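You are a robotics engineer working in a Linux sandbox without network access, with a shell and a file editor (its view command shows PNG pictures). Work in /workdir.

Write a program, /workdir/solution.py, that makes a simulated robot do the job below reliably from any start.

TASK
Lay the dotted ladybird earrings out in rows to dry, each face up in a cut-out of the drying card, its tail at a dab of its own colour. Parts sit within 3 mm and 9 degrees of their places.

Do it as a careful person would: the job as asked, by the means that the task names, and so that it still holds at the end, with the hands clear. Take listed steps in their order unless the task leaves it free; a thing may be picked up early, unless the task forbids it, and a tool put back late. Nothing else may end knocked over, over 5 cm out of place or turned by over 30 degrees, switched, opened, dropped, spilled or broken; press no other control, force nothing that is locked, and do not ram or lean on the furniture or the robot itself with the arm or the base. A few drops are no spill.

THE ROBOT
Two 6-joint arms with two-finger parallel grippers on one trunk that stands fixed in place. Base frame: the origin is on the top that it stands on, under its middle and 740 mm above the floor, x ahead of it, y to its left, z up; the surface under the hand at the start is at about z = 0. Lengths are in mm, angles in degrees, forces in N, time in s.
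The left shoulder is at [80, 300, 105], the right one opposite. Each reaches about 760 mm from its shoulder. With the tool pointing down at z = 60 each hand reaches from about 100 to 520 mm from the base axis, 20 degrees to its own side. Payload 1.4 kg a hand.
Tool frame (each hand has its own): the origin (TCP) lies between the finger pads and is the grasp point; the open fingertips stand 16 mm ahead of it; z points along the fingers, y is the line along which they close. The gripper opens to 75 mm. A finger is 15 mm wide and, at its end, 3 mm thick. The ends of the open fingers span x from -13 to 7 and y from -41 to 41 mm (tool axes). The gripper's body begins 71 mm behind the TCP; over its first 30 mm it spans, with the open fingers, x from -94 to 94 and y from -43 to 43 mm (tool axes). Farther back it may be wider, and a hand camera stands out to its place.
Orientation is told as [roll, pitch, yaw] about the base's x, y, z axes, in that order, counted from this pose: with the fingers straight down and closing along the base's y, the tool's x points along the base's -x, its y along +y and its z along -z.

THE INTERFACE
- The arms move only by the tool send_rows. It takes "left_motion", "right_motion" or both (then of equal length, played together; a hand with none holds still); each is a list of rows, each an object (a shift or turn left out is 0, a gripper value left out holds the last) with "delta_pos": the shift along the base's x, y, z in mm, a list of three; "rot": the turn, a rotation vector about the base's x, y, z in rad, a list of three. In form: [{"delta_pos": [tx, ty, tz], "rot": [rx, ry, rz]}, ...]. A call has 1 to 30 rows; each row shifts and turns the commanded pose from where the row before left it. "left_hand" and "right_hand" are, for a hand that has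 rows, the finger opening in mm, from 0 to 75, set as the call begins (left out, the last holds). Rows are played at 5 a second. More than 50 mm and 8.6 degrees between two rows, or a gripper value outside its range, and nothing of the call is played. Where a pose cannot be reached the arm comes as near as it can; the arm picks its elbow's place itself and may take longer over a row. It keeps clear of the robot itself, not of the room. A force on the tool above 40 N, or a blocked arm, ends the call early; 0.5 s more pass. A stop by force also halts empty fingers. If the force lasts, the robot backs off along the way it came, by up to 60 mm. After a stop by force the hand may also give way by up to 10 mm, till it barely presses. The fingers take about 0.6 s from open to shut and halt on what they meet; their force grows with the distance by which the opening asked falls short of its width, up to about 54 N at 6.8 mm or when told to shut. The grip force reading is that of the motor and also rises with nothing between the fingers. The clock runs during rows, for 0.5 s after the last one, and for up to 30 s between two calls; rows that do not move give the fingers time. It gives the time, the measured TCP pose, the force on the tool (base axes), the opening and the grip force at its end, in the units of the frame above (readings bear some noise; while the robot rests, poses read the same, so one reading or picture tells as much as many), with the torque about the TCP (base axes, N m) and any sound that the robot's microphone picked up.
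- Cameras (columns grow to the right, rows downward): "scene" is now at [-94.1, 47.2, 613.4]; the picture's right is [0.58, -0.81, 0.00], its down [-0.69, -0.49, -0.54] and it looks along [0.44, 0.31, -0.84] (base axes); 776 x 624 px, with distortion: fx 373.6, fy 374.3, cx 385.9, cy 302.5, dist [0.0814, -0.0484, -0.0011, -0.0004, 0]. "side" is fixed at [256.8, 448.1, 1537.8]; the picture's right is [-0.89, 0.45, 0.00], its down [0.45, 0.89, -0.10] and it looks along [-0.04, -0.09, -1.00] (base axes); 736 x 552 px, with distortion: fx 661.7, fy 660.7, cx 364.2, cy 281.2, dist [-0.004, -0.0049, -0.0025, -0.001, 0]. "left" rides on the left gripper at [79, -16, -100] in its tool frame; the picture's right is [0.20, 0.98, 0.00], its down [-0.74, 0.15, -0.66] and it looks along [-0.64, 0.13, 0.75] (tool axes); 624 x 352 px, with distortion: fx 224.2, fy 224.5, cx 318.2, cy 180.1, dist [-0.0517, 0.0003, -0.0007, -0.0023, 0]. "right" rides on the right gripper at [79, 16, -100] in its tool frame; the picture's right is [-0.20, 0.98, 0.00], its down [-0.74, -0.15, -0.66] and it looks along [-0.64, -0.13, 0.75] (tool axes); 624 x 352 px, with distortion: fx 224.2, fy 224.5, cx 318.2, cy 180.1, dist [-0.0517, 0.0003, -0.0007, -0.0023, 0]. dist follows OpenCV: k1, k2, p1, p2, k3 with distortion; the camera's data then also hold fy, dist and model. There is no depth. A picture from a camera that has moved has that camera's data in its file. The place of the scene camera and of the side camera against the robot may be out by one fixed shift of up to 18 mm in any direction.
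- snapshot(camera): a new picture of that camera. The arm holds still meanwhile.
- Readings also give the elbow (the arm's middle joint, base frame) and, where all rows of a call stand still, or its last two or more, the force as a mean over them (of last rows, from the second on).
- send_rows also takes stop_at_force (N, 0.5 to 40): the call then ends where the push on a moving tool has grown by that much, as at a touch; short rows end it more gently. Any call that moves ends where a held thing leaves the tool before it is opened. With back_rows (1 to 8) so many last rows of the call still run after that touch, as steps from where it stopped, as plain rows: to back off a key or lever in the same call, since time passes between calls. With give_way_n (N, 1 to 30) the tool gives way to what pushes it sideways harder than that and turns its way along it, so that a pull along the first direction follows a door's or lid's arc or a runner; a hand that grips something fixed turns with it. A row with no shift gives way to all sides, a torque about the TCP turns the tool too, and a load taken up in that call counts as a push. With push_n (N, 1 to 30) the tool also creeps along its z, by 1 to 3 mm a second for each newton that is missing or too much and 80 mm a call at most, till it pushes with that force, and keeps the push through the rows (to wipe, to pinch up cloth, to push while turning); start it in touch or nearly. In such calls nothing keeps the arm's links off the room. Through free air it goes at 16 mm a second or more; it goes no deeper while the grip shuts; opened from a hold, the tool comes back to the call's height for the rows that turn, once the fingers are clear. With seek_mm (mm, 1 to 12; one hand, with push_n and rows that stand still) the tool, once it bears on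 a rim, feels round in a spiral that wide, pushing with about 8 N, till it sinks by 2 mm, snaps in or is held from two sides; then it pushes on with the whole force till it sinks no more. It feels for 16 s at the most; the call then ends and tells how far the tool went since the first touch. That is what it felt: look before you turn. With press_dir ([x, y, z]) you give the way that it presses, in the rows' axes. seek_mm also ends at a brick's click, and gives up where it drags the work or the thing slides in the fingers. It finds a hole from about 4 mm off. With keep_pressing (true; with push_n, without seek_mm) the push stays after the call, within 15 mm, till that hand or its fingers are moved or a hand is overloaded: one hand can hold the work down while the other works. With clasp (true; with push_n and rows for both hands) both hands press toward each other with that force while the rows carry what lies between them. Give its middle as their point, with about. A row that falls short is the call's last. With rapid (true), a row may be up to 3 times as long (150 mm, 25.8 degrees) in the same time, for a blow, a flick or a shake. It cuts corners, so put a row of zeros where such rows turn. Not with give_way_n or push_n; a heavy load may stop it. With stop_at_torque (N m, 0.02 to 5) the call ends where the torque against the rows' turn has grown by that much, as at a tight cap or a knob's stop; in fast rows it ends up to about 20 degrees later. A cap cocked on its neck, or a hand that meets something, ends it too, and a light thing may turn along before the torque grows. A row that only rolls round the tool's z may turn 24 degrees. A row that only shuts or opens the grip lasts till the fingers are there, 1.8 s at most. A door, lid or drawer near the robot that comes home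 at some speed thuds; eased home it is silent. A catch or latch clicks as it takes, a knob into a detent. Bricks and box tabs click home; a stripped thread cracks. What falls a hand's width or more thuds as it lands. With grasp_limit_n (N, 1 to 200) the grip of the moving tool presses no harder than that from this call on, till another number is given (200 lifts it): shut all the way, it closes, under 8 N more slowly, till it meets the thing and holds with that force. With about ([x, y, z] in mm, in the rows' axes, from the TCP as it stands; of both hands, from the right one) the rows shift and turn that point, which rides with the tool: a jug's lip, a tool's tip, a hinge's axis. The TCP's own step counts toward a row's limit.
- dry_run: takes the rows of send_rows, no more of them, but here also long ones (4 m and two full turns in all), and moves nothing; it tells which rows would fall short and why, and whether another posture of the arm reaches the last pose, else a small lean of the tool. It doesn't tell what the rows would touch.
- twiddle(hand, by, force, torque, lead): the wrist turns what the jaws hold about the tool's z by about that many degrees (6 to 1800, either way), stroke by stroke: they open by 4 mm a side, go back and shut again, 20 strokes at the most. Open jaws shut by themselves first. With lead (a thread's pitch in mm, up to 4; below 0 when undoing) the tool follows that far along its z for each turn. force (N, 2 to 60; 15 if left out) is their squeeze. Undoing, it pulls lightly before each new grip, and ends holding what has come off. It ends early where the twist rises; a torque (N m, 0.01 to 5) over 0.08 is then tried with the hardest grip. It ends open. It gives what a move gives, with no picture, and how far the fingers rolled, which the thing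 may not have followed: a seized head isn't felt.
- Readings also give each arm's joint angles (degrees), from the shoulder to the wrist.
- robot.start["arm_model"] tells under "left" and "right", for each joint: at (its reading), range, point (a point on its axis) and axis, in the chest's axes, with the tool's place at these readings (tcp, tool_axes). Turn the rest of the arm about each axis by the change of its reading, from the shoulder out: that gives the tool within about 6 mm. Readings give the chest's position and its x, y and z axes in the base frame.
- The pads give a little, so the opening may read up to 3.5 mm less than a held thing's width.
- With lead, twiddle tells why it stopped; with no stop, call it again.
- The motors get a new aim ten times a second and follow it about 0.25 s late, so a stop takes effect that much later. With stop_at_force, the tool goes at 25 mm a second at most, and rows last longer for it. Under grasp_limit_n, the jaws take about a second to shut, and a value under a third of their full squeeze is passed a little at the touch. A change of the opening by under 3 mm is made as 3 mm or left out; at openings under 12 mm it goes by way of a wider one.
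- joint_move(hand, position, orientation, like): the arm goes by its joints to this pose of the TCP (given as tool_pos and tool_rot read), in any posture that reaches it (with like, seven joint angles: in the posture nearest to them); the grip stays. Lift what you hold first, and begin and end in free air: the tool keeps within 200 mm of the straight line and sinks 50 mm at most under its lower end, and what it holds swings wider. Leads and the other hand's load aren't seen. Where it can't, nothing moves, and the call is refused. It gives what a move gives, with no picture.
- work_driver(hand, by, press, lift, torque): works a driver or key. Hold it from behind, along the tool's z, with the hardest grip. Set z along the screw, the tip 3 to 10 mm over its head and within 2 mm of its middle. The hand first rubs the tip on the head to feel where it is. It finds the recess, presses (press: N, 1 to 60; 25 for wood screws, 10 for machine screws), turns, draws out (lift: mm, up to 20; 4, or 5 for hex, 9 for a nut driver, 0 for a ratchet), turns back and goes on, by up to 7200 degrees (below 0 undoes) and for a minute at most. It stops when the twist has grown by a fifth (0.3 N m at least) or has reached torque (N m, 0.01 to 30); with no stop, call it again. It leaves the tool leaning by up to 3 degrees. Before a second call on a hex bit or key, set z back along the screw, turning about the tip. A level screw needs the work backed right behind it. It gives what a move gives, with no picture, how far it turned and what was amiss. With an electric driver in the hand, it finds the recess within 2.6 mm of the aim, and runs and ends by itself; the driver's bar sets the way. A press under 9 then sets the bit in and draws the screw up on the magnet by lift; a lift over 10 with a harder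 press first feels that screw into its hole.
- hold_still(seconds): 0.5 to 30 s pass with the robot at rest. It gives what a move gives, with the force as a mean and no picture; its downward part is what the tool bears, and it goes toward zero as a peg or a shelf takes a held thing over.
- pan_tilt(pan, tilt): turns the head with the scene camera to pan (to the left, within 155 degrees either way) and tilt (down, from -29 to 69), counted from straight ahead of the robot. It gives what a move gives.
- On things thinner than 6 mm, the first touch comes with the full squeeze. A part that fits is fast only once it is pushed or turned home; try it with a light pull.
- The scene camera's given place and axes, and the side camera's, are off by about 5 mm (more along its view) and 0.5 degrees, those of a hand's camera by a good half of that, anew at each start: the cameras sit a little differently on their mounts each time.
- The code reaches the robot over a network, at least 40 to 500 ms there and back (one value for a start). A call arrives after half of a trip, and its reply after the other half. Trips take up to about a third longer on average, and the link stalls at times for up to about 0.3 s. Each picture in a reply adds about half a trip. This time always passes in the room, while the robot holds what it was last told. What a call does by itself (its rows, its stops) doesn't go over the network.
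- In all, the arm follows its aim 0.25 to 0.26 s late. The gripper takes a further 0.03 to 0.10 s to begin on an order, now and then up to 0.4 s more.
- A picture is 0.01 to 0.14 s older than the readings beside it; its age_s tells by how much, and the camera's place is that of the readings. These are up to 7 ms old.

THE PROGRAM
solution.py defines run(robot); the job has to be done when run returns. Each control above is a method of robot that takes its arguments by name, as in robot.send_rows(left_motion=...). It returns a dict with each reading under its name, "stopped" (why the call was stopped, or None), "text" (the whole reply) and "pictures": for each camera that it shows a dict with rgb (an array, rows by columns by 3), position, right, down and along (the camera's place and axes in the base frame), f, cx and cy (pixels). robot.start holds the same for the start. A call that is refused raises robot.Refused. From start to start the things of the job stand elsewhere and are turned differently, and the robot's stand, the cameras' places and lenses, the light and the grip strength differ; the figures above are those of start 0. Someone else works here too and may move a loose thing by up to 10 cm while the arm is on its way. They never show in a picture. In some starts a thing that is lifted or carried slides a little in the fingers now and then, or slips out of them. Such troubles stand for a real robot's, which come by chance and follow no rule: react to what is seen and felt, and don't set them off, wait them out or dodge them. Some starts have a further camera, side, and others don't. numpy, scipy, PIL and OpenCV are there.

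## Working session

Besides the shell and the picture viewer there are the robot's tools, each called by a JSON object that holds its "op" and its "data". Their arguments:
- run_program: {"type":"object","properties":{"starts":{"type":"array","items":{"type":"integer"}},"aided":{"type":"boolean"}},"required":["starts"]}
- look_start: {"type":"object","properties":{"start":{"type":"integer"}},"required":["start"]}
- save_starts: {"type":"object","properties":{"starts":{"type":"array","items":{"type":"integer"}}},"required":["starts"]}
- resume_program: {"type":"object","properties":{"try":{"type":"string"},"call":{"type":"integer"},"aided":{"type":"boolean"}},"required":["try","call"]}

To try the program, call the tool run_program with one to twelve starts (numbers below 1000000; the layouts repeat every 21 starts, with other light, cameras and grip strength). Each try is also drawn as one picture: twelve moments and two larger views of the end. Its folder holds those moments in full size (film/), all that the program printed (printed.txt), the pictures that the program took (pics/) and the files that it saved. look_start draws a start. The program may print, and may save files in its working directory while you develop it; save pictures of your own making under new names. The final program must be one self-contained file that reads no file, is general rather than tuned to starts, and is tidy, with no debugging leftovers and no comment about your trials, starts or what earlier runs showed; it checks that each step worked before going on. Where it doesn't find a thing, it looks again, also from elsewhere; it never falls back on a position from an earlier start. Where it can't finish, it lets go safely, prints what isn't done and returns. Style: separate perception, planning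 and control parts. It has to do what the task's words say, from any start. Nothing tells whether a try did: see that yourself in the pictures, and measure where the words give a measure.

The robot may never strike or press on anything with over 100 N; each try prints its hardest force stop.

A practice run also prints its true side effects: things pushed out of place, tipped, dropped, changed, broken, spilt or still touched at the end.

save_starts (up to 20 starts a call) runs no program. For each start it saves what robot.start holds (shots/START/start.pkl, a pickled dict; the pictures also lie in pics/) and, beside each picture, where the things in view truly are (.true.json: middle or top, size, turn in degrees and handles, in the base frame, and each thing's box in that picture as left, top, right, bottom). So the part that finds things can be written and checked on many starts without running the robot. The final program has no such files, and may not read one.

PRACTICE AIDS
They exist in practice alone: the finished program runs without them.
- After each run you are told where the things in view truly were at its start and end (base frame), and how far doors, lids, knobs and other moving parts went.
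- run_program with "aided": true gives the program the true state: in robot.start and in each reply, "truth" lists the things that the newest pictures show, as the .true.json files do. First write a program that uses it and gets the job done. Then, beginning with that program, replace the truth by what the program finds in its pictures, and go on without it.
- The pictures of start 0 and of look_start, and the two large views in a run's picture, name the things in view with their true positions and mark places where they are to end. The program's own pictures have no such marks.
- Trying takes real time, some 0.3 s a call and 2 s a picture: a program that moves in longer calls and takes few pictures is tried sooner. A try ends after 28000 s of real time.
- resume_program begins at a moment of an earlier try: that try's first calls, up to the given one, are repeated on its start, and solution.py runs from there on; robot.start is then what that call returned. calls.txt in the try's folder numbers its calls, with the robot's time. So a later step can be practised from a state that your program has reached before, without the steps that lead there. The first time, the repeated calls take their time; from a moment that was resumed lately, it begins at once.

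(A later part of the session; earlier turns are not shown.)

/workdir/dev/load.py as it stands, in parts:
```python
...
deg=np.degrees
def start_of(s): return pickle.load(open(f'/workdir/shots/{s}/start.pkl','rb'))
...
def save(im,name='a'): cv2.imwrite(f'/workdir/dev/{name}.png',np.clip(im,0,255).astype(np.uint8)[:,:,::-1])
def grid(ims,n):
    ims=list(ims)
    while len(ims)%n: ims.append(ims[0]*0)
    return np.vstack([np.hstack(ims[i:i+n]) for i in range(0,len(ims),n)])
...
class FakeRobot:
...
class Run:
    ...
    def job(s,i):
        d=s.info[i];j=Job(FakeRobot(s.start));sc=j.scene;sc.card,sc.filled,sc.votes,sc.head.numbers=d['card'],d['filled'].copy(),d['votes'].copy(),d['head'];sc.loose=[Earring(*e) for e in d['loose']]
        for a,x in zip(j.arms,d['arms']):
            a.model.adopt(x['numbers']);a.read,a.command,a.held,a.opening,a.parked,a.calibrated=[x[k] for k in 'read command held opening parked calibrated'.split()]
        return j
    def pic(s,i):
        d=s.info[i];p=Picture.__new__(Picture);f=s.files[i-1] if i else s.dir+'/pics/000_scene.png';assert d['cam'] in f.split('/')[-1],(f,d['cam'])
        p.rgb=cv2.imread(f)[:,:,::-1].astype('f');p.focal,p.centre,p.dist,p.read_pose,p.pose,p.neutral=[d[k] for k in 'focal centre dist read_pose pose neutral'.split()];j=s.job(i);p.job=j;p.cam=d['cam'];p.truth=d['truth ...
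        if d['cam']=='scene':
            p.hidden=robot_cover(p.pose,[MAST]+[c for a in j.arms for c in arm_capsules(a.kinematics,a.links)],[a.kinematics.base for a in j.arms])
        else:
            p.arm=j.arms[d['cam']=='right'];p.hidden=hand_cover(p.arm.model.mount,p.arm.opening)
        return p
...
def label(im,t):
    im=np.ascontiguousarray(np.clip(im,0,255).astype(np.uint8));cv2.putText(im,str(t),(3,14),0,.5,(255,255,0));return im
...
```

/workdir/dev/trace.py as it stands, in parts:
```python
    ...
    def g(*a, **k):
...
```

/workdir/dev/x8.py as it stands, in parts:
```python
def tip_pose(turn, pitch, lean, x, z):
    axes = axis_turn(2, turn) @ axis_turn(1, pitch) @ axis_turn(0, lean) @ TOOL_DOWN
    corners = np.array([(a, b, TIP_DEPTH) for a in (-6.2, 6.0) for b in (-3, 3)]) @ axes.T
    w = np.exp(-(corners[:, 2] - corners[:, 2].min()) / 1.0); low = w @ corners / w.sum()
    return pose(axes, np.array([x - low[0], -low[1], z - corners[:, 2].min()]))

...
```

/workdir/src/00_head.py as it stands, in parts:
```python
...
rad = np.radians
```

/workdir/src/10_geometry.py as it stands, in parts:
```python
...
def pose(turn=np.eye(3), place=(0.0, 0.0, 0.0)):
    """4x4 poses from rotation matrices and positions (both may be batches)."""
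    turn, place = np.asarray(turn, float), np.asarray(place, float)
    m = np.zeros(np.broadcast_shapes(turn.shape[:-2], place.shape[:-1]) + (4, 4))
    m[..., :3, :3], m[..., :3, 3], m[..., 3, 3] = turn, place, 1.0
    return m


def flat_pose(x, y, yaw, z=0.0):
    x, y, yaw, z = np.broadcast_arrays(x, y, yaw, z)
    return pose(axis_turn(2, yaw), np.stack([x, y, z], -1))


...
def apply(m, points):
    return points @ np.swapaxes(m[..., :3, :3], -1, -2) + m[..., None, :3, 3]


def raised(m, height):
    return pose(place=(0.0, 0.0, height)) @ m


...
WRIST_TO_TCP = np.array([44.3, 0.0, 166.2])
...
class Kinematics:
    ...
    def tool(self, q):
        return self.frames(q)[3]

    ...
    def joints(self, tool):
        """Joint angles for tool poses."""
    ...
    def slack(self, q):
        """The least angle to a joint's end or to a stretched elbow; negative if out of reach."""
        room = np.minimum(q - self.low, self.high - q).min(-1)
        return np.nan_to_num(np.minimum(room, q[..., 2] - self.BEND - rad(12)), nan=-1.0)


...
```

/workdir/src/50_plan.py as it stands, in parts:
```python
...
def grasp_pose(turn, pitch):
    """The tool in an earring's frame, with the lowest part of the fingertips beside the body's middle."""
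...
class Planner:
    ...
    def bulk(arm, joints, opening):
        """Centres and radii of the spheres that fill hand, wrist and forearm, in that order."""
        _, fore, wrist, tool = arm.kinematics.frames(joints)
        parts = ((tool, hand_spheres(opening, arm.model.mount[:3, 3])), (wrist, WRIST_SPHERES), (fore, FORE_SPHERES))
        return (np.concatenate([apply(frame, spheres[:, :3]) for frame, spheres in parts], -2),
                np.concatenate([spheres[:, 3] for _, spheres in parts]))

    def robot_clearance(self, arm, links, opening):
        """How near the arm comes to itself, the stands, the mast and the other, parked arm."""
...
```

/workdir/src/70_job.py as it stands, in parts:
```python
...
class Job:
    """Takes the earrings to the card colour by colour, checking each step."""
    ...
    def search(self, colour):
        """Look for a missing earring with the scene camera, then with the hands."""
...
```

```bash
cd /workdir && cat dev/load.py dev/ed.py dev/h3.py dev/h5.py dev/h4.py dev/s6.py dev/v7.py; ls runs | tail -30
```

```text
import glob,pickle,json,sys,time
for f in sorted(glob.glob('/workdir/src/[0-8]*.py')): exec(compile(open(f).read(),f,'exec'))
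np.set_printoptions(suppress=True,linewidth=190,precision=2)
deg=np.degrees
def start_of(s): return pickle.load(open(f'/workdir/shots/{s}/start.pkl','rb'))
def truth_of(s):
    th={}
    for f in glob.glob(f'/workdir/shots/{s}/pics/*.true.json'):
        for t in json.load(open(f))['things']: th[(t['name'],tuple(t['centre']))]=t
    return list(th.values())
def save(im,name='a'): cv2.imwrite(f'/workdir/dev/{name}.png',np.clip(im,0,255).astype(np.uint8)[:,:,::-1])
def grid(ims,n):
    ims=list(ims)
    while len(ims)%n: ims.append(ims[0]*0)
    return np.vstack([np.hstack(ims[i:i+n]) for i in range(0,len(ims),n)])
def draw_fit(p,seen,size=200,txt='',mm=32):
    c=apply(seen,np.array([[9,0,3.]]));at=p.pixels(c)[0];r=mm*p.focal[0]/c[0,2];k=size/(2*r)
    M=np.array([[k,0,size/2-k*at[0]],[0,k,size/2-k*at[1]]]);im=np.ascontiguousarray(np.clip(cv2.warpAffine(p.rgb,M,(size,size),flags=cv2.INTER_CUBIC),0,255).astype(np.uint8))
    for P,col in((np.array([(x,s*y,8.5) for x,y,_,_ in MARKS[:3] for s in(-1,1)]),(0,255,255)),(HOOK,(0,80,255)),(np.array([[8.4,0,7.]]),(255,0,255))):
        for u in p.pixels(apply(seen,P))*k+M[:,2]:cv2.circle(im,tuple(int(v) for v in u*16),16,col,-1,cv2.LINE_AA,4)
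    for i,t in enumerate(txt.split('\n')):cv2.putText(im,t,(2,11+12*i),0,.38,(255,255,0))
    return im
def log_of(run): return pickle.load(open(glob.glob(f'/workdir/runs/{run}/log.pkl')[0] if glob.glob(f'/workdir/runs/{run}/log.pkl') else glob.glob(f'/workdir/runs/{run}*/log.pkl')[0],'rb'))
def pic_of(l):
    p=Picture.__new__(Picture);p.rgb=l[3].astype('f');p.focal,p.centre,p.dist,p.read_pose,p.pose=l[4:9];p.tool,p.mount,p.opening,p.tag=l[9],l[10],l[11],l[2];return p
class FakeRobot:
    def __init__(s,st): s.start=st
class Run:
    def __init__(s,name):
        s.dir=(glob.glob(f'/workdir/runs/{name}') or sorted(glob.glob(f'/workdir/runs/{name}*')))[0];s.log=pickle.load(open(s.dir+'/log.pkl','rb'));s.start=s.log[0][1]
        s.files=sorted((f for f in glob.glob(s.dir+'/pics/*.png') if not f.split('/')[-1].startswith('000_')),key=lambda f:int(f.split('/')[-1].split('_')[0]))
        s.info={l[1]:l[2] for l in s.log if l[0]=='pic'};s.trace=open(s.dir+'/trace.txt').read().split('\n')
    def job(s,i):
        d=s.info[i];j=Job(FakeRobot(s.start));sc=j.scene;sc.card,sc.filled,sc.votes,sc.head.numbers=d['card'],d['filled'].copy(),d['votes'].copy(),d['head'];sc.loose=[Earring(*e) for e in d['loose']]
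        for a,x in zip(j.arms,d['arms']):
            a.model.adopt(x['numbers']);a.read,a.command,a.held,a.opening,a.parked,a.calibrated=[x[k] for k in 'read command held opening parked calibrated'.split()]
        return j
    def pic(s,i):
        d=s.info[i];p=Picture.__new__(Picture);f=s.files[i-1] if i else s.dir+'/pics/000_scene.png';assert d['cam'] in f.split('/')[-1],(f,d['cam'])
        p.rgb=cv2.imread(f)[:,:,::-1].astype('f');p.focal,p.centre,p.dist,p.read_pose,p.pose,p.neutral=[d[k] for k in 'focal centre dist read_pose pose neutral'.split()];j=s.job(i);p.job=j;p.cam=d['cam'];p.truth=d['truth'];p.i=i
        if d['cam']=='scene':
            p.hidden=robot_cover(p.pose,[MAST]+[c for a in j.arms for c in arm_capsules(a.kinematics,a.links)],[a.kinematics.base for a in j.arms])
        else:
            p.arm=j.arms[d['cam']=='right'];p.hidden=hand_cover(p.arm.model.mount,p.arm.opening)
        return p
    def at(s,word): return [(int(l[6:].split()[0]),l) for l in s.trace if word in l and l[5:6]=='p']
def label(im,t):
    im=np.ascontiguousarray(np.clip(im,0,255).astype(np.uint8));cv2.putText(im,str(t),(3,14),0,.5,(255,255,0));return im
def true_card(T):
    c=[t for t in T or [] if 'card' in t['name']];return flat_pose(*c[0]['centre'][:2],rad(c[0]['yaw']+90),CARD_TOP) if c else None
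def true_ears(T):
    return [(flat_pose(*t['centre'][:2],rad(t['yaw']+90),t['centre'][2]-5)@pose(place=(-11,0,0)),COLOURS.index(t['name'].split()[0]),t) for t in T or [] if 'lady' in t['name']]
def set_pic(o):
    p=Picture.__new__(Picture);p.rgb=o['rgb'].astype('f');p.focal,p.centre,p.dist=o['lens'];p.pose,p.read_pose,p.neutral=o['pose'],o['read_pose'],o['neutral'];p.hidden=hand_cover(o['mount'],o['opening']);return p
def load_sets(pat='*'): return [o for f in sorted(glob.glob(f'/workdir/dev/sets/{pat}.pkl')) for o in pickle.load(open(f,'rb'))]
def edit(p,pairs):
    p='/workdir/src/'+p;s=open(p).read()
    for a,b in pairs:
        if isinstance(a,tuple):
            i=s.index(a[0]);j=s.index(a[1],i) if a[1] else len(s);s=s[:i]+b+s[j:]
        else:
            assert s.count(a)==1,(p,a,s.count(a));s=s.replace(a,b)
    open(p,'w').write(s)
exec(open('/workdir/dev/r2.py').read().split("if __name__")[0])
def layout(s):
    """job with surveyed room, true earrings"""
    if s!=10:
        R=Run(sorted(glob.glob('/workdir/runs/01[789]_start%d'%s))[-1].split('/')[-1]);P=[R.pic(k) for k in (1,2,3)];job=Job(FakeRobot(R.start));first=job.scene_picture(R.start['pictures']['scene'])
        for a in job.arms:a.read=a.command=PARK;a.parked=True
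        for p in P:p.pose=p.read_pose
        job.scene.find_card(P);job.scene.survey(P,[first])
        T=list({(e['name'],tuple(e['centre'])):e for e in R.start['truth']+sum((p.truth for p in P),[])}.values())
    else: job,P,T,ok=offline_job('014_start10' if s==10 else '013_start%d'%s)
    T=list({(e['name'],tuple(e['centre'])):e for e in T+truth_of(s) if 'lady' in e['name'] or 'card' in e['name']}.values())
    sc=job.scene;E,W=true_earrings(sc,T);U=[]
    for e in E:
        if all(apart(e.place,u.place)>8 for u in U):U.append(e)
    if s==4:U.append(Earring(W@flat_pose(136,362,rad(-170)),1,True))
    job.missed=[e for e in U if all(apart(e.place,l.place)>15 for l in sc.loose)];job.listed=sc.loose;sc.loose=U
    for a in job.arms:a.calibrated=True;a.model.numbers=a.model.USUAL.copy();a.model.numbers[a.model.STAND[:2]]=(W[:3,:3]@np.r_[a.kinematics.base[:2],0]+W[:3,3])[:2]-a.kinematics.base[:2];a.model.adopt(a.model.numbers)
    job.W=W;return job
def gset(skews,pitches,leans=(0,)):
    e,s,p,l=(g.ravel() for g in np.meshgrid((0,180),skews,pitches,leans));G=grasp_pose(rad(e+s),rad(p))
    G=G@pose(place=TIP)@pose(axis_turn(0,rad(l)))@pose(place=-TIP);G=pose(place=np.c_[0*l,0*l,15*np.abs(np.sin(rad(l)))])@G
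    return G,np.c_[e,s,p,l]
if __name__=='__main__':
  P7=(0,10,-10,20,-20,29,-29);S7=(0,13,-13,26,-26,39,-39);SA=S7+(52,-52,65,-65,78,-78,90)
  sets=[gset(S7,P7),gset(SA,P7),gset(SA,P7+(35,-38,-47)),gset(SA,P7+(35,-38),(0,10,-10))]
  for s in map(int,sys.argv[1:]):
    job=layout(s);pl=job.planner;print('==',s,len(job.scene.loose),np.array(job.scene.room.walls),pose_step(job.W)[:2],'missed',[e.place[:2,3].round().tolist() for e in job.missed])
    for e in job.scene.loose:
        out=[]
        for k,(G,N) in enumerate(sets):
            r=np.array([pl.grasp_risk(a,e.place@G,e) for a in job.arms]);h,i=np.unravel_index(r.argmin(),r.shape);out.append('%s%s %.0f n%d'%('LR'[h],tuple(N[i].tolist()),r.min(),(r<12).sum()))
            if k==0 and r.min()<5:break
        if len(out)>1:print('  ',COLOURS[e.colour][0],e.place[:2,3].round(),round(deg(yaw_of(e.place))),' | '.join(out))
exec(open('/workdir/dev/load.py').read())
job=Job(FakeRobot(start_of(15)));pl=job.planner
cases=[(123,-336,-3),(44,183,-94),(-14,343,66),(136,362,-170),(147,303,83),(116,217,13),(20,422,85),(73,-7,-14),(-62,408,39),(159,315,29)]
def best(c,leans,opening,off=(0,),z=0,pitches=(-45,-38,-29,-20,-10,0,10,20,29,33)):
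    e,p,l,o=(g.ravel() for g in np.meshgrid(np.arange(0,360,10),pitches,leans,off));G=grasp_pose(rad(e),rad(p))
    G=G@pose(place=TIP)@pose(axis_turn(0,rad(l)))@pose(place=-TIP);G=pose(place=np.c_[o,0*l,z+(opening/2+2.6)*np.abs(np.sin(rad(l)))])@G
    T=flat_pose(*c[:2],rad(c[2]))@G;out=[]
    for a in job.arms:
        q=a.kinematics.joints(np.array([T,raised(T,25)]));ok=(a.kinematics.slack(q)>rad(5)).all(0);cl=np.full(len(T),-99.)
        if ok.any():
            cen,rr=pl.bulk(a,q[0,ok],opening);low=(cen[...,2]-rr)[:,8:].min(1)
            cl[ok]=np.where(low>4,np.minimum(pl.robot_clearance(a,q[0,ok],opening),pl.robot_clearance(a,q[1,ok],opening)),-99)
        out.append(cl)
    out=np.array(out);h,i=np.unravel_index(out.argmax(),out.shape);return '%s(%d,%d,%d) %.0f'%('LR'[h],e[i],p[i],l[i],out.max())
for c in cases:
    print(c,'| flat',best(c,(0,),28),'| off4',best(c,(0,),28,(-4,0,4)),'| l10',best(c,(0,10,-10),28),'| l15',best(c,(0,15,-15),28),'| drag',best(c,(0,15,-15,30,-30,42,-42),0,z=9),'| hook',best(c,(0,15,-15),0,(24,)))
exec(open('/workdir/dev/h3.py').read().split("if __name__=='__main__':\n  P7")[0])
ims=[]
for s in map(int,sys.argv[1:]):
    job=layout(s);ims.append(label(draw_room(job.scene),'%d %s'%(s,job.scene.room.walls)))
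save(grid(ims,2))
exec(open('/workdir/dev/load.py').read())
V=pickle.load(open('/workdir/dev/seatviews.pkl','rb'));G={}
for v in V:G.setdefault(v[:2],[]).append(v)
rows=[]
for k,vs in G.items():
    E=np.array([v[3] for v in vs]);M=np.array([v[4] for v in vs]);sl=-E[:,:2]/E[:,2:]
    A=np.vstack([np.c_[np.ones(len(E)),0*sl[:,0],sl[:,0]],np.c_[0*sl[:,0],np.ones(len(E)),sl[:,1]]]);b=np.r_[M[:,0],M[:,1]]
    w=np.tile(E[:,2]/np.linalg.norm(E,axis=1)*150/np.linalg.norm(E,axis=1),2)/.3
    H=(A.T*w**2)@A+np.diag([.1,.1,.1]);x=np.linalg.solve(H,(A.T*w**2)@b);sd=np.sqrt(np.diag(np.linalg.inv(H)))
    rows.append((k,len(vs),x,sd[2],np.std(A@x-b),deg(np.median(M[:,2])),max(v[5] for v in vs),max(v[6] for v in vs),vs[0][7],M[0,:2]))
for r in rows:
    if r[0][0].endswith('t4') or r[6]>13 or r[7]>0 or abs(r[2][2])>.8:print(r[0][0][4:],r[0][1],r[1],r[2],'sd %.2f res %.2f yaw %.1f'%r[3:6],*r[6:])
for run in sorted({r[0][0] for r in rows}):
  for h in 'lr':
    for e in('0,','180'):
        x=np.array([r[2] for r in rows if r[0][0]==run and r[8] and r[8][0]==h and r[8][1:].startswith(e)])
        if len(x):print(run,h,e,len(x),x.mean(0),x.std(0))
exec(open('/workdir/dev/load.py').read())
R=Run(sys.argv[1]);save(grid([label(cv2.resize(R.pic(int(i)).rgb,(624,352)),i) for i in sys.argv[2:]],3))
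013_start6
013_start7
013_start9
014_start10
015_start15
016_start15
017_start0
017_start15
017_start6
017_start9
018_start11
018_start13
018_start16
018_start2
018_start3
018_start4
018_start5
018_start8
019_start1
019_start12
019_start14
019_start17
019_start18
019_start19
019_start20
019_start7
020_start13
020_start16
020_start18
020_start2
```

```bash
cd /workdir && for r in runs/020*; do echo $r; grep -h "RESULT\|REPLY" $r/trace.txt | cut -c1-200 | grep -v dome; done | head -120
```

```text
runs/020_start13
 117 p 32   216s  RESULT hook [194.0, 20.0, 0.0] way 14 press 2.0 True tool [-35.37  13.87  -0.24] moved 22 off [-15.21  -4.7    1.63]
 135 p 36   246s  RESULT hook [156.0, -20.0, -15.0] way 15 press 2.0 True tool [ 17.35 -39.7    0.21] moved 5 off [-36.12 -11.49   0.64]
 152 p 40   269s  RESULT hook [247.0, 20.0, -15.0] way 22 press 5.0 False tool [-15.29 -39.76  -0.3 ] moved 43 off [0. 0. 0.]
 255 p 62   432s  RESULT skew [52.0, 0.0] op 16.3 true [(42.0, 1)] held [ 1.24  0.65 -0.31 -8.9 ] True [-0.65  1.59 55.72]
 275 p 66   459s  RESULT skew [78.0, -20.0] op 19.8 true [(41.0, 1)] held [-0.41 -1.4  -0.02 -0.39] True [ 1.85 -0.    2.41]
 295 p 70   485s  RESULT skew [245.0, 0.0] op 19.5 true [(42.0, 0)] held [ 0.74  2.15  0.2  -0.91] True [ 0.54 -2.11 -0.07]
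 318 p 75   517s  RESULT skew [128.0, 20.0] op 16.5 true [(42.0, 0)] held [-0.53  0.68  0.4  -0.64] True [ -1.21   1.08 -57.35]
 333 p 78   540s  RESULT steep SETBACK the earring isn't between the fingers
 344 p 80   559s  RESULT steep SETBACK the earring isn't between the fingers
 361 p 83   580s  RESULT steep SETBACK the fingers don't come to the earring's middle
 377 p 86   608s  RESULT steep SETBACK the earring isn't between the fingers
 397 p 90   639s  RESULT hook [72.0, -35.0, -15.0] way -29 press 2.0 True tool [-39.69   4.17  -0.18] moved 32 off [ -4.96   9.48 -23.1 ]
 415 p 94   669s  RESULT hook [239.0, 0.0, 15.0] way -17 press 2.0 True tool [ -0.91 -42.92  -1.08] moved 7 off [-34.72   9.96   0.46]
 434 p 98   698s  RESULT hook [128.0, 0.0, 15.0] way 27 press 5.0 True tool [-15.62 -37.05  -1.03] moved 2 off [-35.23 -21.22   0.84]
 454 p103   732s  RESULT hook [205.0, 29.0, 0.0] way 8 press 2.0 False tool [ 20.86 -41.08  -1.66] moved 46 off [0. 0. 0.]
 537 p119   865s  REPLY send_rows (None, ['left_ft_force: [5.4, 0.1, 0.1]', 'left_finger_force: 0.1', "left hand out of reach, approached as far as the arm can: row 7 (row 7: the arm would meet the ro
runs/020_start16
  79 p 21   158s  RESULT hook [7.0, 0.0, 15.0] way -10 press 2.0 True tool [46.49 -8.73  0.02] moved 46 off [-1.37  4.23 -4.31]
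  96 p 25   186s  RESULT hook [273.0, 20.0, 0.0] way -3 press 2.0 True tool [ 42.03 -11.93   0.28] moved 37 off [-6.92  1.35  2.6 ]
 103 p 27   199s  RESULT hook SETBACK lost
 125 p 32   236s  RESULT hook [53.0, 29.0, 0.0] way -6 press 5.0 True tool [ 17.73 -40.74   0.41] moved 34 off [-10.47   3.07  -4.12]
 215 p 50   389s   REPLY send_rows ('stopped in row 7 (right hand): the held thing left the tool; the commanded pose is now the measured one', ['left_ft_force: [-0.6, 0.0, -0.5]', 'left_finger_force: 
 215 p 50   389s  RESULT skew SETBACK stopped in row 7 (right hand): the held thing left the tool; the commanded pose is now the measured one
 238 p 54   423s  RESULT skew [115.0, 29.0] op 19.5 true [(40.0, 0)] held [ 0.12  0.01  0.21 -0.51] True [-0.17 -1.05  0.02]
 259 p 58   458s  RESULT skew [-52.0, 0.0] op 17.4 true [(42.0, 1)] held [ -1.24   0.65   0.02 -22.08] True [-0.06 -0.57  0.13]
 280 p 62   490s  RESULT skew [102.0, -20.0] op 20.2 true [(43.0, 1)] held [ 0.07  1.95  0.09 -0.66] True [-1.84 -2.42  0.76]
 302 p 66   530s  RESULT skew [-65.0, 0.0] op 19.3 true [(43.0, 1)] held [-0.87  0.72 -0.27 -0.25] True [ 2.06  0.53 -1.67]
 313 p 69   550s  RESULT steep SETBACK the earring isn't between the fingers
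 341 p 74   589s  RESULT steep [65.0, -38.0] op 19.5 true [(41.0, 0)] held [ 0.11 -0.7   0.14 -0.54] True [0.99 0.34 0.38]
 356 p 77   611s  RESULT steep SETBACK the earring isn't between the fingers
 366 p 79   627s  RESULT steep SETBACK the earring isn't between the fingers
 388 p 84   665s  RESULT hook [271.0, 29.0, 15.0] way -45 press 2.0 True tool [ 25.78 -33.06   0.36] moved 4 off [-27.66  26.05  -5.72]
 402 p 87   688s  RESULT hook [323.0, 0.0, -15.0] way -23 press 5.0 True tool [  7.1  -38.87  -0.79] moved 10 off [-26.7   12.88  -4.79]
 423 p 92   724s  RESULT hook [152.0, 29.0, 15.0] way 45 press 5.0 False tool [ 42.87 -17.68   0.19] moved 46 off [0. 0. 0.]
 510 p109   872s  REPLY send_rows (None, ['left_ft_force: [-0.5, -0.3, -0.1]', 'left_finger_force: 0.0', 'right_ft_force: [4.6, -0.2, 0.3]', 'right_finger_force: 0.1', "right hand out of reach, approa
runs/020_start18
  76 p 20   148s  RESULT hook [293.0, -35.0, 0.0] way -11 press 2.0 True tool [-1.99 -0.36  0.18] moved 1 off [ 0.99 -1.47 -0.27]
  95 p 24   177s  RESULT hook [74.0, 20.0, 15.0] way -7 press 5.0 True tool [-38.14   3.85  -0.97] moved 2 off [-36.26   3.15   0.18]
 112 p 28   203s  RESULT hook [276.0, -20.0, 15.0] way 8 press 2.0 True tool [-0.41  0.21 -0.31] moved 0 off [ 0.2  -0.58  0.01]
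 129 p 32   232s  RESULT hook [61.0, 0.0, -15.0] way 36 press 5.0 True tool [ 6.86 43.59 -1.12] moved 27 off [-13.13 -11.47  -3.43]
 226 p 51   387s  RESULT skew [78.0, 0.0] op 19.9 true [(41.0, 0)] held [-0.63  0.33  0.18 -0.73] True [-1.2  -1.49  1.74]
 247 p 55   414s  RESULT skew [-78.0, -20.0] op 19.9 true [(40.0, 0)] held [0.44 0.29 0.25 0.47] True [ 1.09  0.54 -1.35]
 271 p 60   449s  RESULT skew [-52.0, 20.0] op 18.7 true [(43.0, 0)] held [ 0.09  0.   -0.05 -1.65] True [-4.17  0.74 -9.74]
 280 p 62   462s   REPLY send_rows ('stopped in row 1 (right hand): the force on the tool passed its limit at 40 N (the readings are from after the stop); the commanded pose is now the measured one', 
 280 p 62   462s  RESULT skew SETBACK stopped in row 1 (right hand): the force on the tool passed its limit at 40 N (the readings are from after the stop); the commanded pose is now the measured one
 305 p 66   498s  RESULT skew [-78.0, 29.0] op 19.9 true [] held [ 0.2  -0.73 -0.29  0.09] True [-1.82 -0.41 -0.35]
 322 p 69   523s  RESULT steep SETBACK the earring isn't between the fingers
 348 p 73   563s  RESULT steep [245.0, -45.0] op 19.6 true [(41.0, 1)] held [-1.14 -2.99  0.02  1.57] True [ 0.69  0.63 -0.88]
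 376 p 78   601s  RESULT steep [180.0, -38.0] op 16.4 true [(42.0, 0)] held [-0.62  0.08  0.43 -0.68] True [-1.66 -2.22  0.95]
 400 p 83   637s  RESULT steep [13.0, -38.0] op 16.3 true [] held [ 1.91  0.47  0.36 -0.96] True [0.43 1.68 1.18]
 418 p 87   665s  RESULT hook [132.0, 0.0, 15.0] way -1 press 5.0 True tool [-30.08  -4.52   0.55] moved 29 off [-1.78 -0.73  1.09]
 433 p 90   690s  RESULT hook [50.0, 0.0, -15.0] way -7 press 5.0 True tool [41.82  8.46 -0.05] moved 35 off [-7.81 -0.39  3.74]
 448 p 93   715s  RESULT hook [142.0, 29.0, 0.0] way -4 press 5.0 True tool [-2.47 -1.82  0.06] moved 1 off [-2.07 -2.77 -0.16]
 467 p 97   747s  RESULT hook [76.0, -20.0, -15.0] way 46 press 5.0 True tool [-2.59 -1.34 -0.41] moved 1 off [1.94 0.06 0.42]
 536 p110   860s  REPLY send_rows (None, ['left_ft_force: [0.2, 0.8, 0.8]', 'left_finger_force: 0.0', 'right_ft_force: [6.0, 0.1, 0.8]', 'right_finger_force: 0.0', "right hand out of reach, approached
runs/020_start2
  32 p  8    69s   REPLY dry_run left hand would fall short: row 4, 5, 6, 7, 8, 9, 10, 11, 12, 13, 14, 15 (row 4: the arm would meet the robot's body; short by 3.0 mm and 3.0 degrees; no clear posture
  33 p  8    69s   REPLY dry_run left hand would fall short: row 23, 24, 25, 26, 27, 28, 29, 30 (row 23: the arm would meet the robot's body; short by 4.0 mm and 4.0 degrees; no clear posture reaches 
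  34 p  8    69s   REPLY dry_run left hand would fall short: row 25, 26 (row 25: the arm would meet the robot's body; short by 9.0 mm and 3.0 degrees; no clear posture reaches the last pose from here;
 119 p 32   236s  RESULT hook [170.0, 0.0, 0.0] way 40 press 5.0 True tool [-26.58  32.29   0.34] moved 42 off [ 1.68 -1.75 10.76]
 136 p 36   262s  RESULT hook [153.0, 29.0, 0.0] way -7 press 2.0 True tool [-41.89  17.46   0.44] moved 40 off [-4.93  2.9  -5.02]
 153 p 40   289s  RESULT hook [97.0, -35.0, 15.0] way 40 press 2.0 True tool [44.11 -9.66 -0.19] moved 31 off [ -5.7  -15.26  24.  ]
 171 p 44   319s  RESULT hook [11.0, -20.0, -15.0] way 3 press 2.0 True tool [35.83  7.08 -1.04] moved 25 off [-15.02 -12.58  22.1 ]
 272 p 64   484s  RESULT skew [115.0, 29.0] op 19.5 true [(41.0, 0)] held [-0.53 -0.44 -0.26  0.15] True [ 0.71 -2.79  0.05]
 292 p 68   516s  RESULT skew [128.0, 29.0] op 18.9 true [(40.0, 0)] held [-0.93  0.34 -0.07 -0.53] True [ 1.07  1.1  -1.41]
 312 p 72   548s  RESULT skew [78.0, 29.0] op 19.8 true [(38.0, 1)] held [-0.75 -0.34 -0.12  2.56] True [ 1.63 -3.32 -0.08]
 332 p 76   579s  RESULT skew [65.0, 0.0] op 19.5 true [(41.0, 1)] held [-0.86 -0.82  0.23  0.26] True [ 1.38 -1.46  0.45]
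 355 p 81   611s  RESULT skew [52.0, 29.0] op 19.0 true [] held [-1.06 -0.45 -0.1  -0.88] True [-0.61 -1.65  1.96]
 376 p 85   642s  RESULT steep [180.0, -38.0] op 16.3 true [(43.0, 0)] held [-1.35 -0.68  0.09  0.72] True [-0.14  0.73 -0.88]
 388 p 87   659s  RESULT steep SETBACK the earring isn't between the fingers
 419 p 92   706s  RESULT steep [0.0, -45.0] op 16.5 true [(40.0, 0)] held [0.92 0.62 0.15 1.94] True [-1.63 -0.29 -0.05]
 430 p 94   721s  RESULT steep SETBACK the earring isn't between the fingers
 447 p 97   751s  RESULT hook [141.0, 20.0, -15.0] way 28 press 5.0 True tool [-13.35  18.66  -0.78] moved 20 off [-1.77 -4.96 14.38]
 465 p101   782s  RESULT hook [103.0, 0.0, -15.0] way -21 press 5.0 True tool [ 14.84 -17.94  -1.73] moved 12 off [-10.13   4.3   -0.75]
 480 p104   808s  RESULT hook [304.0, -35.0, -15.0] way 50 press 5.0 True tool [ 5.95 41.99 -0.07] moved 29 off [ -4.27 -16.99  33.66]
 499 p108   840s  RESULT hook [64.0, 0.0, 0.0] way 47 press 5.0 True tool [12.97 36.96 -0.08] moved 34 off [-2.45 -4.99  2.23]
 534 p114   901s  REPLY send_rows (None, ['left_ft_force: [4.9, -0.9, 1.5]', 'left_finger_force: 0.1', "left hand out of reach, approached as far as the arm can: row 7 (row 7: the arm would meet the r
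 537 p114   909s  REPLY send_rows (None, ['left_ft_force: [5.3, -0.7, 0.8]', 'left_finger_force: 0.0', "left hand out of reach, approached as far as the arm can: row 10 (row 10: the arm would meet the
```

```bash
cd /workdir && grep -n "p 4[7-9]\|p 5[01]" runs/020_start16/trace.txt | cut -c1-260; grep -n "p 6[0-3]" runs/020_start18/trace.txt | cut -c1-460; cat > dev/u1.py <<'E'
exec(open('/workdir/dev/load.py').read())
A,B=Run('020_start16'),Run('020_start18')
save(grid([label(R.pic(i).rgb,i) for R,I in ((A,(49,50,51)),(B,(61,62,63))) for i in I],3))
for l in B.log:
    if l[0]=='move' and 272<l[1]<284: print(l[1],l[2]['right_tool_pos'],l[2]['right_ft_force'],l[2]['right_opening'],l[2]['right_finger_force'])
for l in A.log:
    if l[0]=='move' and 207<l[1]<218: print(l[1],l[2]['right_tool_pos'],l[2]['right_ft_force'],l[2]['right_opening'],l[2]['right_finger_force'])
E
python3 dev/u1.py
```

```text
55: 204 p 48   370s  find_earring -> True red(240 -320 0 -62°)c h0 0.3s
56: 204 p 48   370s  RESULT dome [43.0, 29.0, 0.0] way 116 press 5.0 True tool [27.12 37.09 -5.15] moved 7 off [ 13.82 -44.78   0.7 ]
57: 204 p 48   370s  pick right green(163 70 0 -7°)c h0 (1 -1 17 -52°)
58: 207 p 49   377s   find_earring -> True green(162 70 0 -8°)c h0 0.2s
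59: 210 p 49   382s   settle 1 [ 2.55  0.83  0.84  0.08 -0.42  0.13] [ 0.99 -1.    0.95 -0.21  0.53 -0.14]
60: 215 p 50   389s   REPLY send_rows ('stopped in row 7 (right hand): the held thing left the tool; the commanded pose is now the measured one', ['left_ft_force: [-0.6, 0.0, -0.5]', 'left_finger_force: 0.1', 'right_ft_force: [-0.3, 0.8, -0.2]', 'right_finger_
61: 215 p 50   389s   ! pick Halted('stopped in row 7 (right hand): the held thing left the tool; the commanded pose is now the measured one')
62: 215 p 50   389s  RESULT skew SETBACK stopped in row 7 (right hand): the held thing left the tool; the commanded pose is now the measured one
63: 218 p 50   395s  pick right red(405 -244 0 -11°)c h0 (-2 3 17 -65°)
64: 221 p 51   400s   find_earring -> True red(405 -245 0 -10°)c h0 0.2s
65: 223 p 51   403s   settle 0 [ 0.68  1.25  0.46  0.29  0.07 -0.06] [ 0.68  1.25  0.46  0.29  0.07 -0.06]
77: 271 p 60   449s  find_earring -> True red(284 -240 0 171°)c h1 0.2s
78: 271 p 60   449s  RESULT skew [-52.0, 20.0] op 18.7 true [(43.0, 0)] held [ 0.09  0.   -0.05 -1.65] True [-4.17  0.74 -9.74]
79: 271 p 60   449s  pick right white(395 -287 0 2°)c h0 (-1 -1 17 -128°)
80: 274 p 61   455s   find_earring -> True white(395 -287 0 2°)c h0 0.2s
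81: 276 p 61   457s   settle 0 [ 0.29  0.22  1.96  0.05 -0.43  0.05] [ 0.29  0.22  1.96  0.05 -0.43  0.05]
82: 280 p 62   462s   REPLY send_rows ('stopped in row 1 (right hand): the force on the tool passed its limit at 40 N (the readings are from after the stop); the commanded pose is now the measured one', ['left_ft_force: [0.9, 0.3, -1.1]', 'left_mean force: [-0.21, -0.36, -0.03]', 'left_finger_force: 0.1', 'right_ft_force: [0.4, 0.2, 0.3]', 'right_mean force: [0.84, -0.1, 3.59]', 'right_finger_force: 0.0', 'stopped in row 1 (right hand): the force on the to
83: 280 p 62   462s   ! pick Halted('stopped in row 1 (right hand): the force on the tool passed its limit at 40 N (the readings are from after the stop); the commanded pose is now the measured one')
84: 280 p 62   462s  RESULT skew SETBACK stopped in row 1 (right hand): the force on the tool passed its limit at 40 N (the readings are from after the stop); the commanded pose is now the measured one
85: 282 p 62   466s  pick right yellow(184 57 0 40°)c h0 (1 -4 17 102°)
86: 285 p 63   472s   find_earring -> True yellow(183 57 0 41°)c h0 0.2s
87: 290 p 63   479s   settle 3 [-1.34 -0.09 -3.94  0.29 -0.46 -0.34] [ 1.36 -0.25 -2.48  0.8  -0.91 -1.14]
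273 [402.4, -282.2, 52.7] [-3.7, 0.3, 0.1] 29.9 0.1
276 [403.5, -281.4, 20.6] [-1.9, -0.4, -0.2] 29.9 0.1
277 [402.9, -282.0, 13.8] [-2.2, 0.1, 1.8] 29.9 0.3
278 [402.9, -282.4, 13.9] [0.3, 1.1, -0.7] 29.9 0.6
280 [404.2, -281.6, 16.8] [0.4, 0.2, 0.3] 13.3 0.0
281 [402.2, -282.3, 50.1] [-2.7, 1.4, -1.4] 13.3 0.1
282 [402.2, -282.0, 50.1] [-0.1, -0.4, -0.6] 30.2 0.1
209 [140.7, 73.4, 33.9] [-0.5, -1.7, -0.3] 30.0 0.0
210 [139.2, 72.0, 34.2] [-1.6, -2.8, -0.8] 30.0 0.0
211 [138.7, 74.0, 28.3] [-1.3, -2.2, 1.8] 29.8 0.2
212 [138.9, 74.0, 28.5] [-2.0, -4.9, -2.2] 30.0 0.1
214 [139.1, 74.1, 28.7] [-2.0, -3.6, 0.0] 19.1 53.0
215 [142.8, 73.6, 63.4] [-0.3, 0.8, -0.2] 0.0 40.8
216 [142.6, 73.7, 63.4] [-0.8, -0.6, -0.2] 30.0 0.0
217 [145.3, 71.7, 96.6] [0.6, 2.1, 0.1] 30.0 0.1
```

View /workdir/dev/a.png

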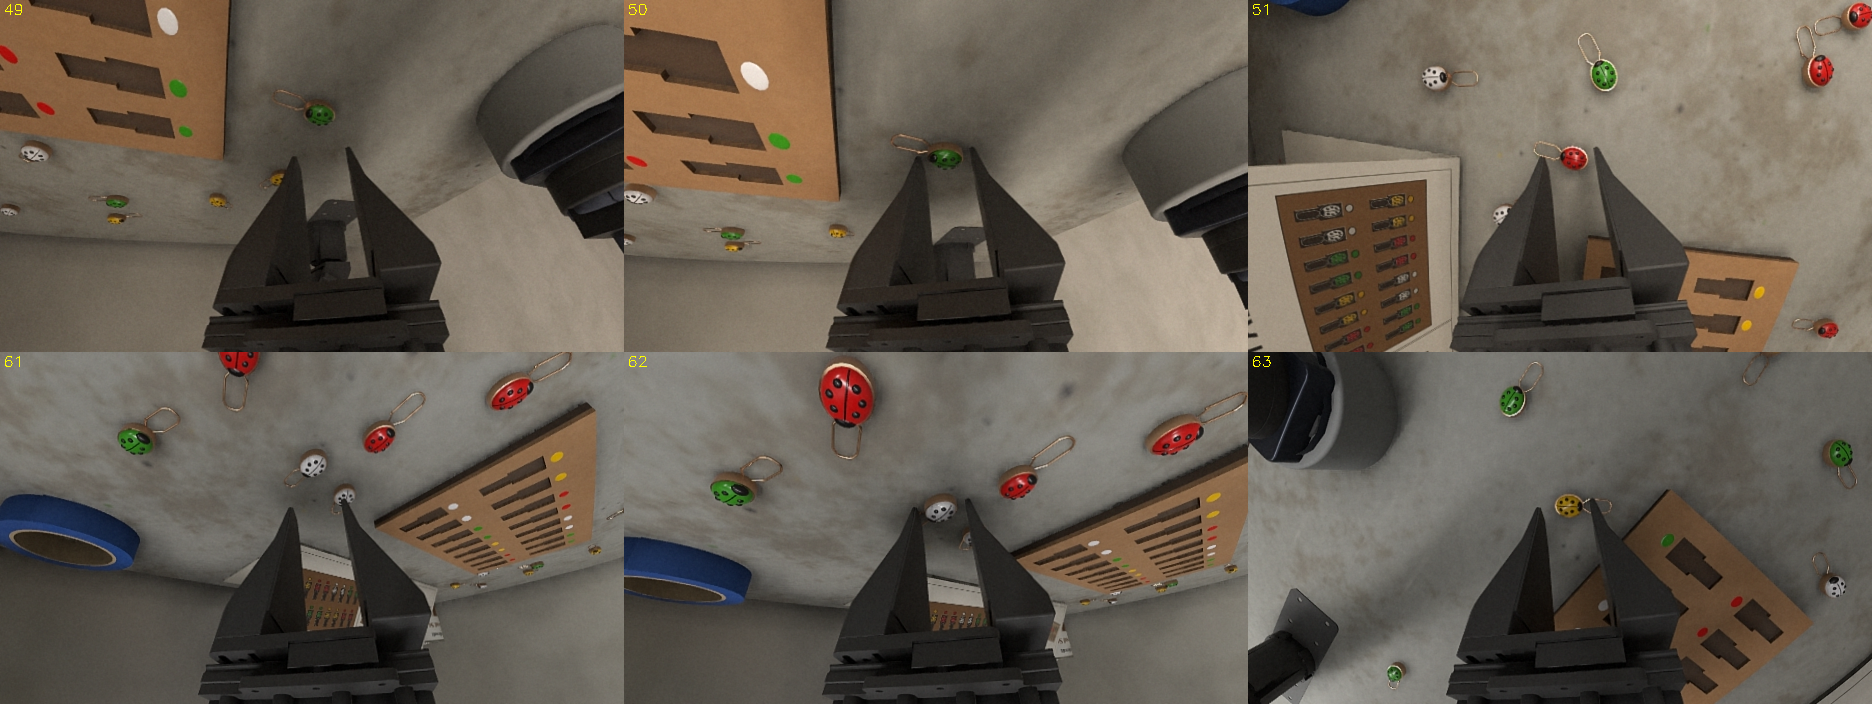

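```bash
cd /workdir && cat > dev/u1.py <<'E'
exec(open('/workdir/dev/load.py').read())
B=Run('020_start18')
for a,b in ((68,76),(104,112),(440,448),(459,467)):
  for l in B.log:
    if l[0]=='move' and a<l[1]<b:
        j=B.job(10);k=j.arms[1].kinematics
        print(l[1],l[2]['right_tool_pos'],l[2]['right_tool_rot'],l[2]['right_ft_force'],'cmd before',k.tool(l[3][1])[:3,3].round(1))
  print()
E
python3 dev/u1.py; grep -h "g(.*,-\?39," runs/01[5-8]*/trace.txt | wc -l; grep -h "! pick\|! seat" runs/01[5-8]*/trace.txt | cut -c20-120 | sort | uniq -c
```

```text
69 [386.2, -338.2, 12.5] [-4.0, -33.9, -40.9] [0.5, 0.1, 3.4] cmd before [ 387.3 -338.6   17.8]
70 [386.3, -338.1, 12.6] [-4.0, -34.0, -40.9] [1.6, 0.1, 0.8] cmd before [ 387.4 -338.5   10. ]
72 [386.3, -337.9, 12.5] [-4.0, -34.0, -40.8] [0.6, 1.0, 2.8] cmd before [ 386.7 -337.9   13.6]
73 [390.2, -337.7, 14.9] [-13.0, -28.9, -35.7] [-9.8, 2.3, 10.5] cmd before [ 387.1 -338.    11.5]
74 [382.3, -338.9, 50.7] [-14.4, -27.8, -34.9] [2.5, 0.2, -0.1] cmd before [ 431.4 -329.    12. ]
75 [382.3, -338.9, 50.6] [-14.4, -27.8, -34.9] [2.5, 1.4, 0.5] cmd before [ 385.1 -338.8   51.9]

105 [423.1, -280.0, 12.5] [12.0, -21.3, -78.0] [-3.8, 0.0, 1.0] cmd before [ 426.  -279.9   19.2]
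106 [423.1, -279.7, 12.7] [12.0, -21.3, -78.0] [2.3, -0.7, 1.0] cmd before [ 426.2 -280.    11.3]
108 [423.9, -279.7, 12.5] [12.3, -21.3, -78.1] [-0.8, -1.3, -0.7] cmd before [ 424.8 -279.4   14.3]
109 [428.1, -278.6, 14.3] [3.2, -21.3, -74.3] [-11.9, -1.6, 6.3] cmd before [ 425.  -279.3   12.4]
110 [421.9, -280.5, 50.6] [1.9, -21.2, -73.8] [-1.8, -0.7, -2.2] cmd before [ 469.3 -270.8   12.9]
111 [421.9, -280.5, 50.5] [1.9, -21.2, -73.8] [2.4, -0.2, -0.4] cmd before [ 424.1 -279.4   51.9]

441 [272.6, -228.3, 20.7] [-2.5, 30.2, -45.6] [2.2, -0.7, 4.5] cmd before [ 273.2 -228.8   26. ]
442 [272.6, -228.2, 20.8] [-2.4, 30.2, -45.6] [2.6, -0.7, 0.4] cmd before [ 273.4 -228.8   18.6]
444 [272.4, -228.0, 20.6] [-1.8, 30.8, -45.9] [2.7, -2.9, 3.0] cmd before [ 274.  -228.5   23.5]
445 [265.0, -226.5, 18.4] [4.4, 23.2, -44.1] [5.9, -7.3, 12.5] cmd before [ 274.1 -228.4   18.1]
446 [269.9, -229.3, 53.7] [5.2, 22.4, -44.6] [2.5, 0.4, -0.2] cmd before [ 230.2 -218.9   17.6]
447 [269.9, -229.4, 53.7] [5.2, 22.4, -44.6] [0.7, 1.3, 0.0] cmd before [ 271.3 -230.1   56.9]

460 [216.7, 69.6, 16.6] [-14.6, -16.9, 116.6] [0.5, -0.6, 2.6] cmd before [217.7  71.2  25.6]
461 [215.9, 69.9, 16.5] [-14.7, -16.8, 116.7] [0.7, -0.5, 0.4] cmd before [217.8  71.3  16.5]
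463 [216.1, 69.9, 16.2] [-15.2, -16.5, 116.6] [0.1, -0.8, 2.4] cmd before [216.1  70.7  20. ]
464 [214.1, 74.4, 17.9] [-10.9, -9.2, 114.1] [-1.4, -9.2, 6.3] cmd before [216.2  71.1  14.6]
465 [212.1, 64.6, 51.8] [-9.8, -7.3, 114.0] [-0.5, -2.7, -1.7] cmd before [218.2 116.2  15.8]
466 [212.1, 64.8, 51.8] [-9.9, -7.3, 114.0] [-0.3, -2.7, -1.9] cmd before [213.8  68.6  57.5]

8
      1  ! pick Halted('stopped in row 6 (left hand): the arm was blocked (hand on something outside); the co
      1  ! pick Halted('the arm fell short')
     54  ! pick Setback("the earring isn't between the fingers")
      9  ! pick Setback("the earring isn't in the fingers")
      2  ! pick Unreachable('no clear way was found')
      4  ! pick Unreachable('the arm would fall short')
     20  ! seat Setback("the earring doesn't come to its cut-out")
     23  ! seat Setback('the earring has slid in the fingers')
```

```bash
cd /workdir && cat > dev/h6.py <<'E'
exec(open('/workdir/dev/load.py').read())
job=Job(FakeRobot(start_of(15)));pl=job.planner
cases=[(123,-336,-3),(44,183,-94),(-14,343,66),(136,362,-170),(147,303,83),(116,217,13),(20,422,85),(73,-7,-14),(-62,408,39),(159,315,29)]
def best(c,turns,off,opening=30,pitches=(-45,-38,-29,-20,-10,0,10,20,29,33)):
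    e,p=(g.ravel() for g in np.meshgrid(turns,pitches));G=pose(place=(off,0,0))@grasp_pose(rad(e),rad(p))
    T=flat_pose(*c[:2],rad(c[2]))@G;out=[]
    for a in job.arms:
        q=a.kinematics.joints(np.array([T,raised(T,36)]));ok=(a.kinematics.slack(q)>rad(5)).all(0);cl=np.full(len(T),-99.)
        if ok.any():
            cen,rr=pl.bulk(a,q[0,ok],opening);low=(cen[...,2]-rr)[:,8:].min(1)
            cl[ok]=np.where(low>4,np.minimum(pl.robot_clearance(a,q[0,ok],opening),pl.robot_clearance(a,q[1,ok],opening)),-99)
        out.append(cl)
    out=np.array(out);o=np.argsort(-out.ravel())[:3];return ' '.join('%s(%d,%d) %.0f'%('LR'[h],e[i],p[i],out[h,i]) for h,i in zip(*np.unravel_index(o,out.shape)))
S=[e+s for e in (0,180) for s in (0,13,-13,26,-26,39,-39,66,-66,78,-78,90)]
for c in cases:
    print(c,'| body',best(c,S,0),'| hook',best(c,(0,180),22),'| hook13',best(c,(0,180,13,-13,167,193),22))
E
python3 dev/h6.py
```

```text
(123, -336, -3) | body R(-66,33) -8 R(-66,29) -9 R(-39,33) -11 | hook R(0,33) -10 R(0,29) -16 R(0,20) -33 | hook13 R(-13,33) -5 R(0,33) -10 R(13,33) -12
(44, 183, -94) | body R(154,-45) -3 R(154,-38) -3 L(0,20) -4 | hook R(180,-20) 3 L(0,10) -3 L(0,20) -5 | hook13 L(13,10) 8 L(13,0) 3 R(180,-20) 3
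(-14, 343, 66) | body L(154,33) 3 L(154,29) 0 L(167,33) -4 | hook L(180,20) -18 L(0,-10) -19 L(180,33) -19 | hook13 L(167,33) -9 L(167,29) -11 L(13,0) -15
(136, 362, -170) | body L(246,33) 7 L(219,33) 7 L(246,29) 5 | hook L(180,33) -23 L(180,-20) -28 L(180,29) -28 | hook13 L(167,0) -17 L(167,10) -18 L(193,33) -21
(147, 303, 83) | body L(-39,33) 16 L(-39,29) 14 L(-26,33) 14 | hook L(0,33) 10 L(0,29) 8 L(0,20) 2 | hook13 L(-13,33) 18 L(-13,29) 16 L(0,33) 10
(116, 217, 13) | body L(-26,33) 7 L(-26,0) 6 L(-26,29) 6 | hook L(0,33) 21 L(0,29) 20 L(0,20) 19 | hook13 L(-13,33) 24 L(-13,29) 24 L(-13,20) 23
(20, 422, 85) | body L(39,33) 15 L(39,29) 15 L(39,20) 14 | hook L(0,33) 25 L(0,29) 24 L(0,20) 14 | hook13 L(13,33) 28 L(13,29) 27 L(0,33) 25
(73, -7, -14) | body R(180,-45) 13 L(13,33) 13 R(13,33) 13 | hook R(180,-45) 35 R(0,33) 34 L(0,33) 34 | hook13 R(180,-45) 35 R(13,33) 34 L(13,33) 34
(-62, 408, 39) | body L(102,33) 53 L(39,33) 50 L(154,-10) 49 | hook L(180,-10) 35 L(0,-20) 32 L(180,-20) 31 | hook13 L(167,-10) 37 L(13,-20) 36 L(13,-10) 36
(159, 315, 29) | body L(26,33) 29 L(26,29) 27 L(39,33) 22 | hook L(0,33) 28 L(0,29) 23 L(0,20) 11 | hook13 L(13,33) 36 L(13,29) 32 L(0,33) 28
```

```bash
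cd /workdir && cat > dev/u2.py <<'E'
exec(open('/workdir/dev/load.py').read())
import re
exec(open('/workdir/dev/x8.py').read().split('def true_of')[0])
rows=[]
for f in glob.glob('/workdir/runs/020*/trace.txt'):
    for l in open(f):
        m=re.search(r'RESULT hook \[(.*?)\] way (\S+) press (\S+) (\w+) tool \[(.*?)\] moved (\S+)',l)
        if m:
            a=rad([float(x) for x in m[1].split(',')]);way=rad(float(m[2]));g=tip_pose(*a,23,0);w=apply(g,-WRIST_TO_TCP[None])[0]-(23,0,0)
            d=np.array([np.cos(way),np.sin(way),0]);rows.append((w@d,np.linalg.norm([float(x) for x in m[5].split()]),float(m[6]),float(m[3]),*deg(a),m[4]=='True',f[-17:-10]))
for r in sorted(rows):print('lead %5.0f tool %3.0f moved %3.0f press %.0f  turn %4.0f pitch %4.0f lean %4.0f %s %s'%r)
E
python3 dev/u2.py
```

```text
lead  -116 tool  46 moved  46 press 2  turn  205 pitch   29 lean    0 False start13
lead  -114 tool  45 moved  40 press 2  turn  153 pitch   29 lean    0 True _start2
lead  -101 tool   3 moved   1 press 5  turn  142 pitch   29 lean    0 True start18
lead   -98 tool  38 moved  22 press 2  turn  194 pitch   20 lean    0 True start13
lead   -79 tool  23 moved  20 press 5  turn  141 pitch   20 lean  -15 True _start2
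lead   -62 tool  23 moved  12 press 5  turn  103 pitch    0 lean  -15 True _start2
lead   -55 tool  43 moved   7 press 2  turn  239 pitch    0 lean   15 True start13
lead   -45 tool   1 moved   0 press 2  turn  276 pitch  -20 lean   15 True start18
lead   -36 tool  43 moved  43 press 5  turn  247 pitch   20 lean  -15 False start13
lead   -35 tool   2 moved   1 press 2  turn  293 pitch  -35 lean    0 True start18
lead   -34 tool   3 moved   1 press 5  turn   76 pitch  -20 lean  -15 True start18
lead   -33 tool  40 moved  32 press 2  turn   72 pitch  -35 lean  -15 True start13
lead   -28 tool  42 moved  42 press 5  turn  170 pitch    0 lean    0 True _start2
lead   -19 tool  37 moved  25 press 2  turn   11 pitch  -20 lean  -15 True _start2
lead   -18 tool  43 moved   5 press 2  turn  156 pitch  -20 lean  -15 True start13
lead   -14 tool  43 moved  35 press 5  turn   50 pitch    0 lean  -15 True start18
lead     3 tool  30 moved  29 press 5  turn  132 pitch    0 lean   15 True start18
lead     6 tool  45 moved  31 press 2  turn   97 pitch  -35 lean   15 True _start2
lead     9 tool  46 moved  46 press 5  turn  152 pitch   29 lean   15 False start16
lead    10 tool  44 moved  37 press 2  turn  273 pitch   20 lean    0 True start16
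lead    21 tool  44 moved  27 press 5  turn   61 pitch    0 lean  -15 True start18
lead    36 tool  40 moved   2 press 5  turn  128 pitch    0 lean   15 True start13
lead    42 tool  39 moved  34 press 5  turn   64 pitch    0 lean    0 True _start2
lead    54 tool  40 moved  10 press 5  turn  323 pitch    0 lean  -15 True start16
lead    54 tool  42 moved   4 press 2  turn  271 pitch   29 lean   15 True start16
lead    56 tool  47 moved  46 press 2  turn    7 pitch    0 lean   15 True start16
lead    60 tool  38 moved   2 press 5  turn   74 pitch   20 lean   15 True start18
lead    60 tool  42 moved  29 press 5  turn  304 pitch  -35 lean  -15 True _start2
lead    63 tool  44 moved  34 press 5  turn   53 pitch   29 lean    0 True start16
```

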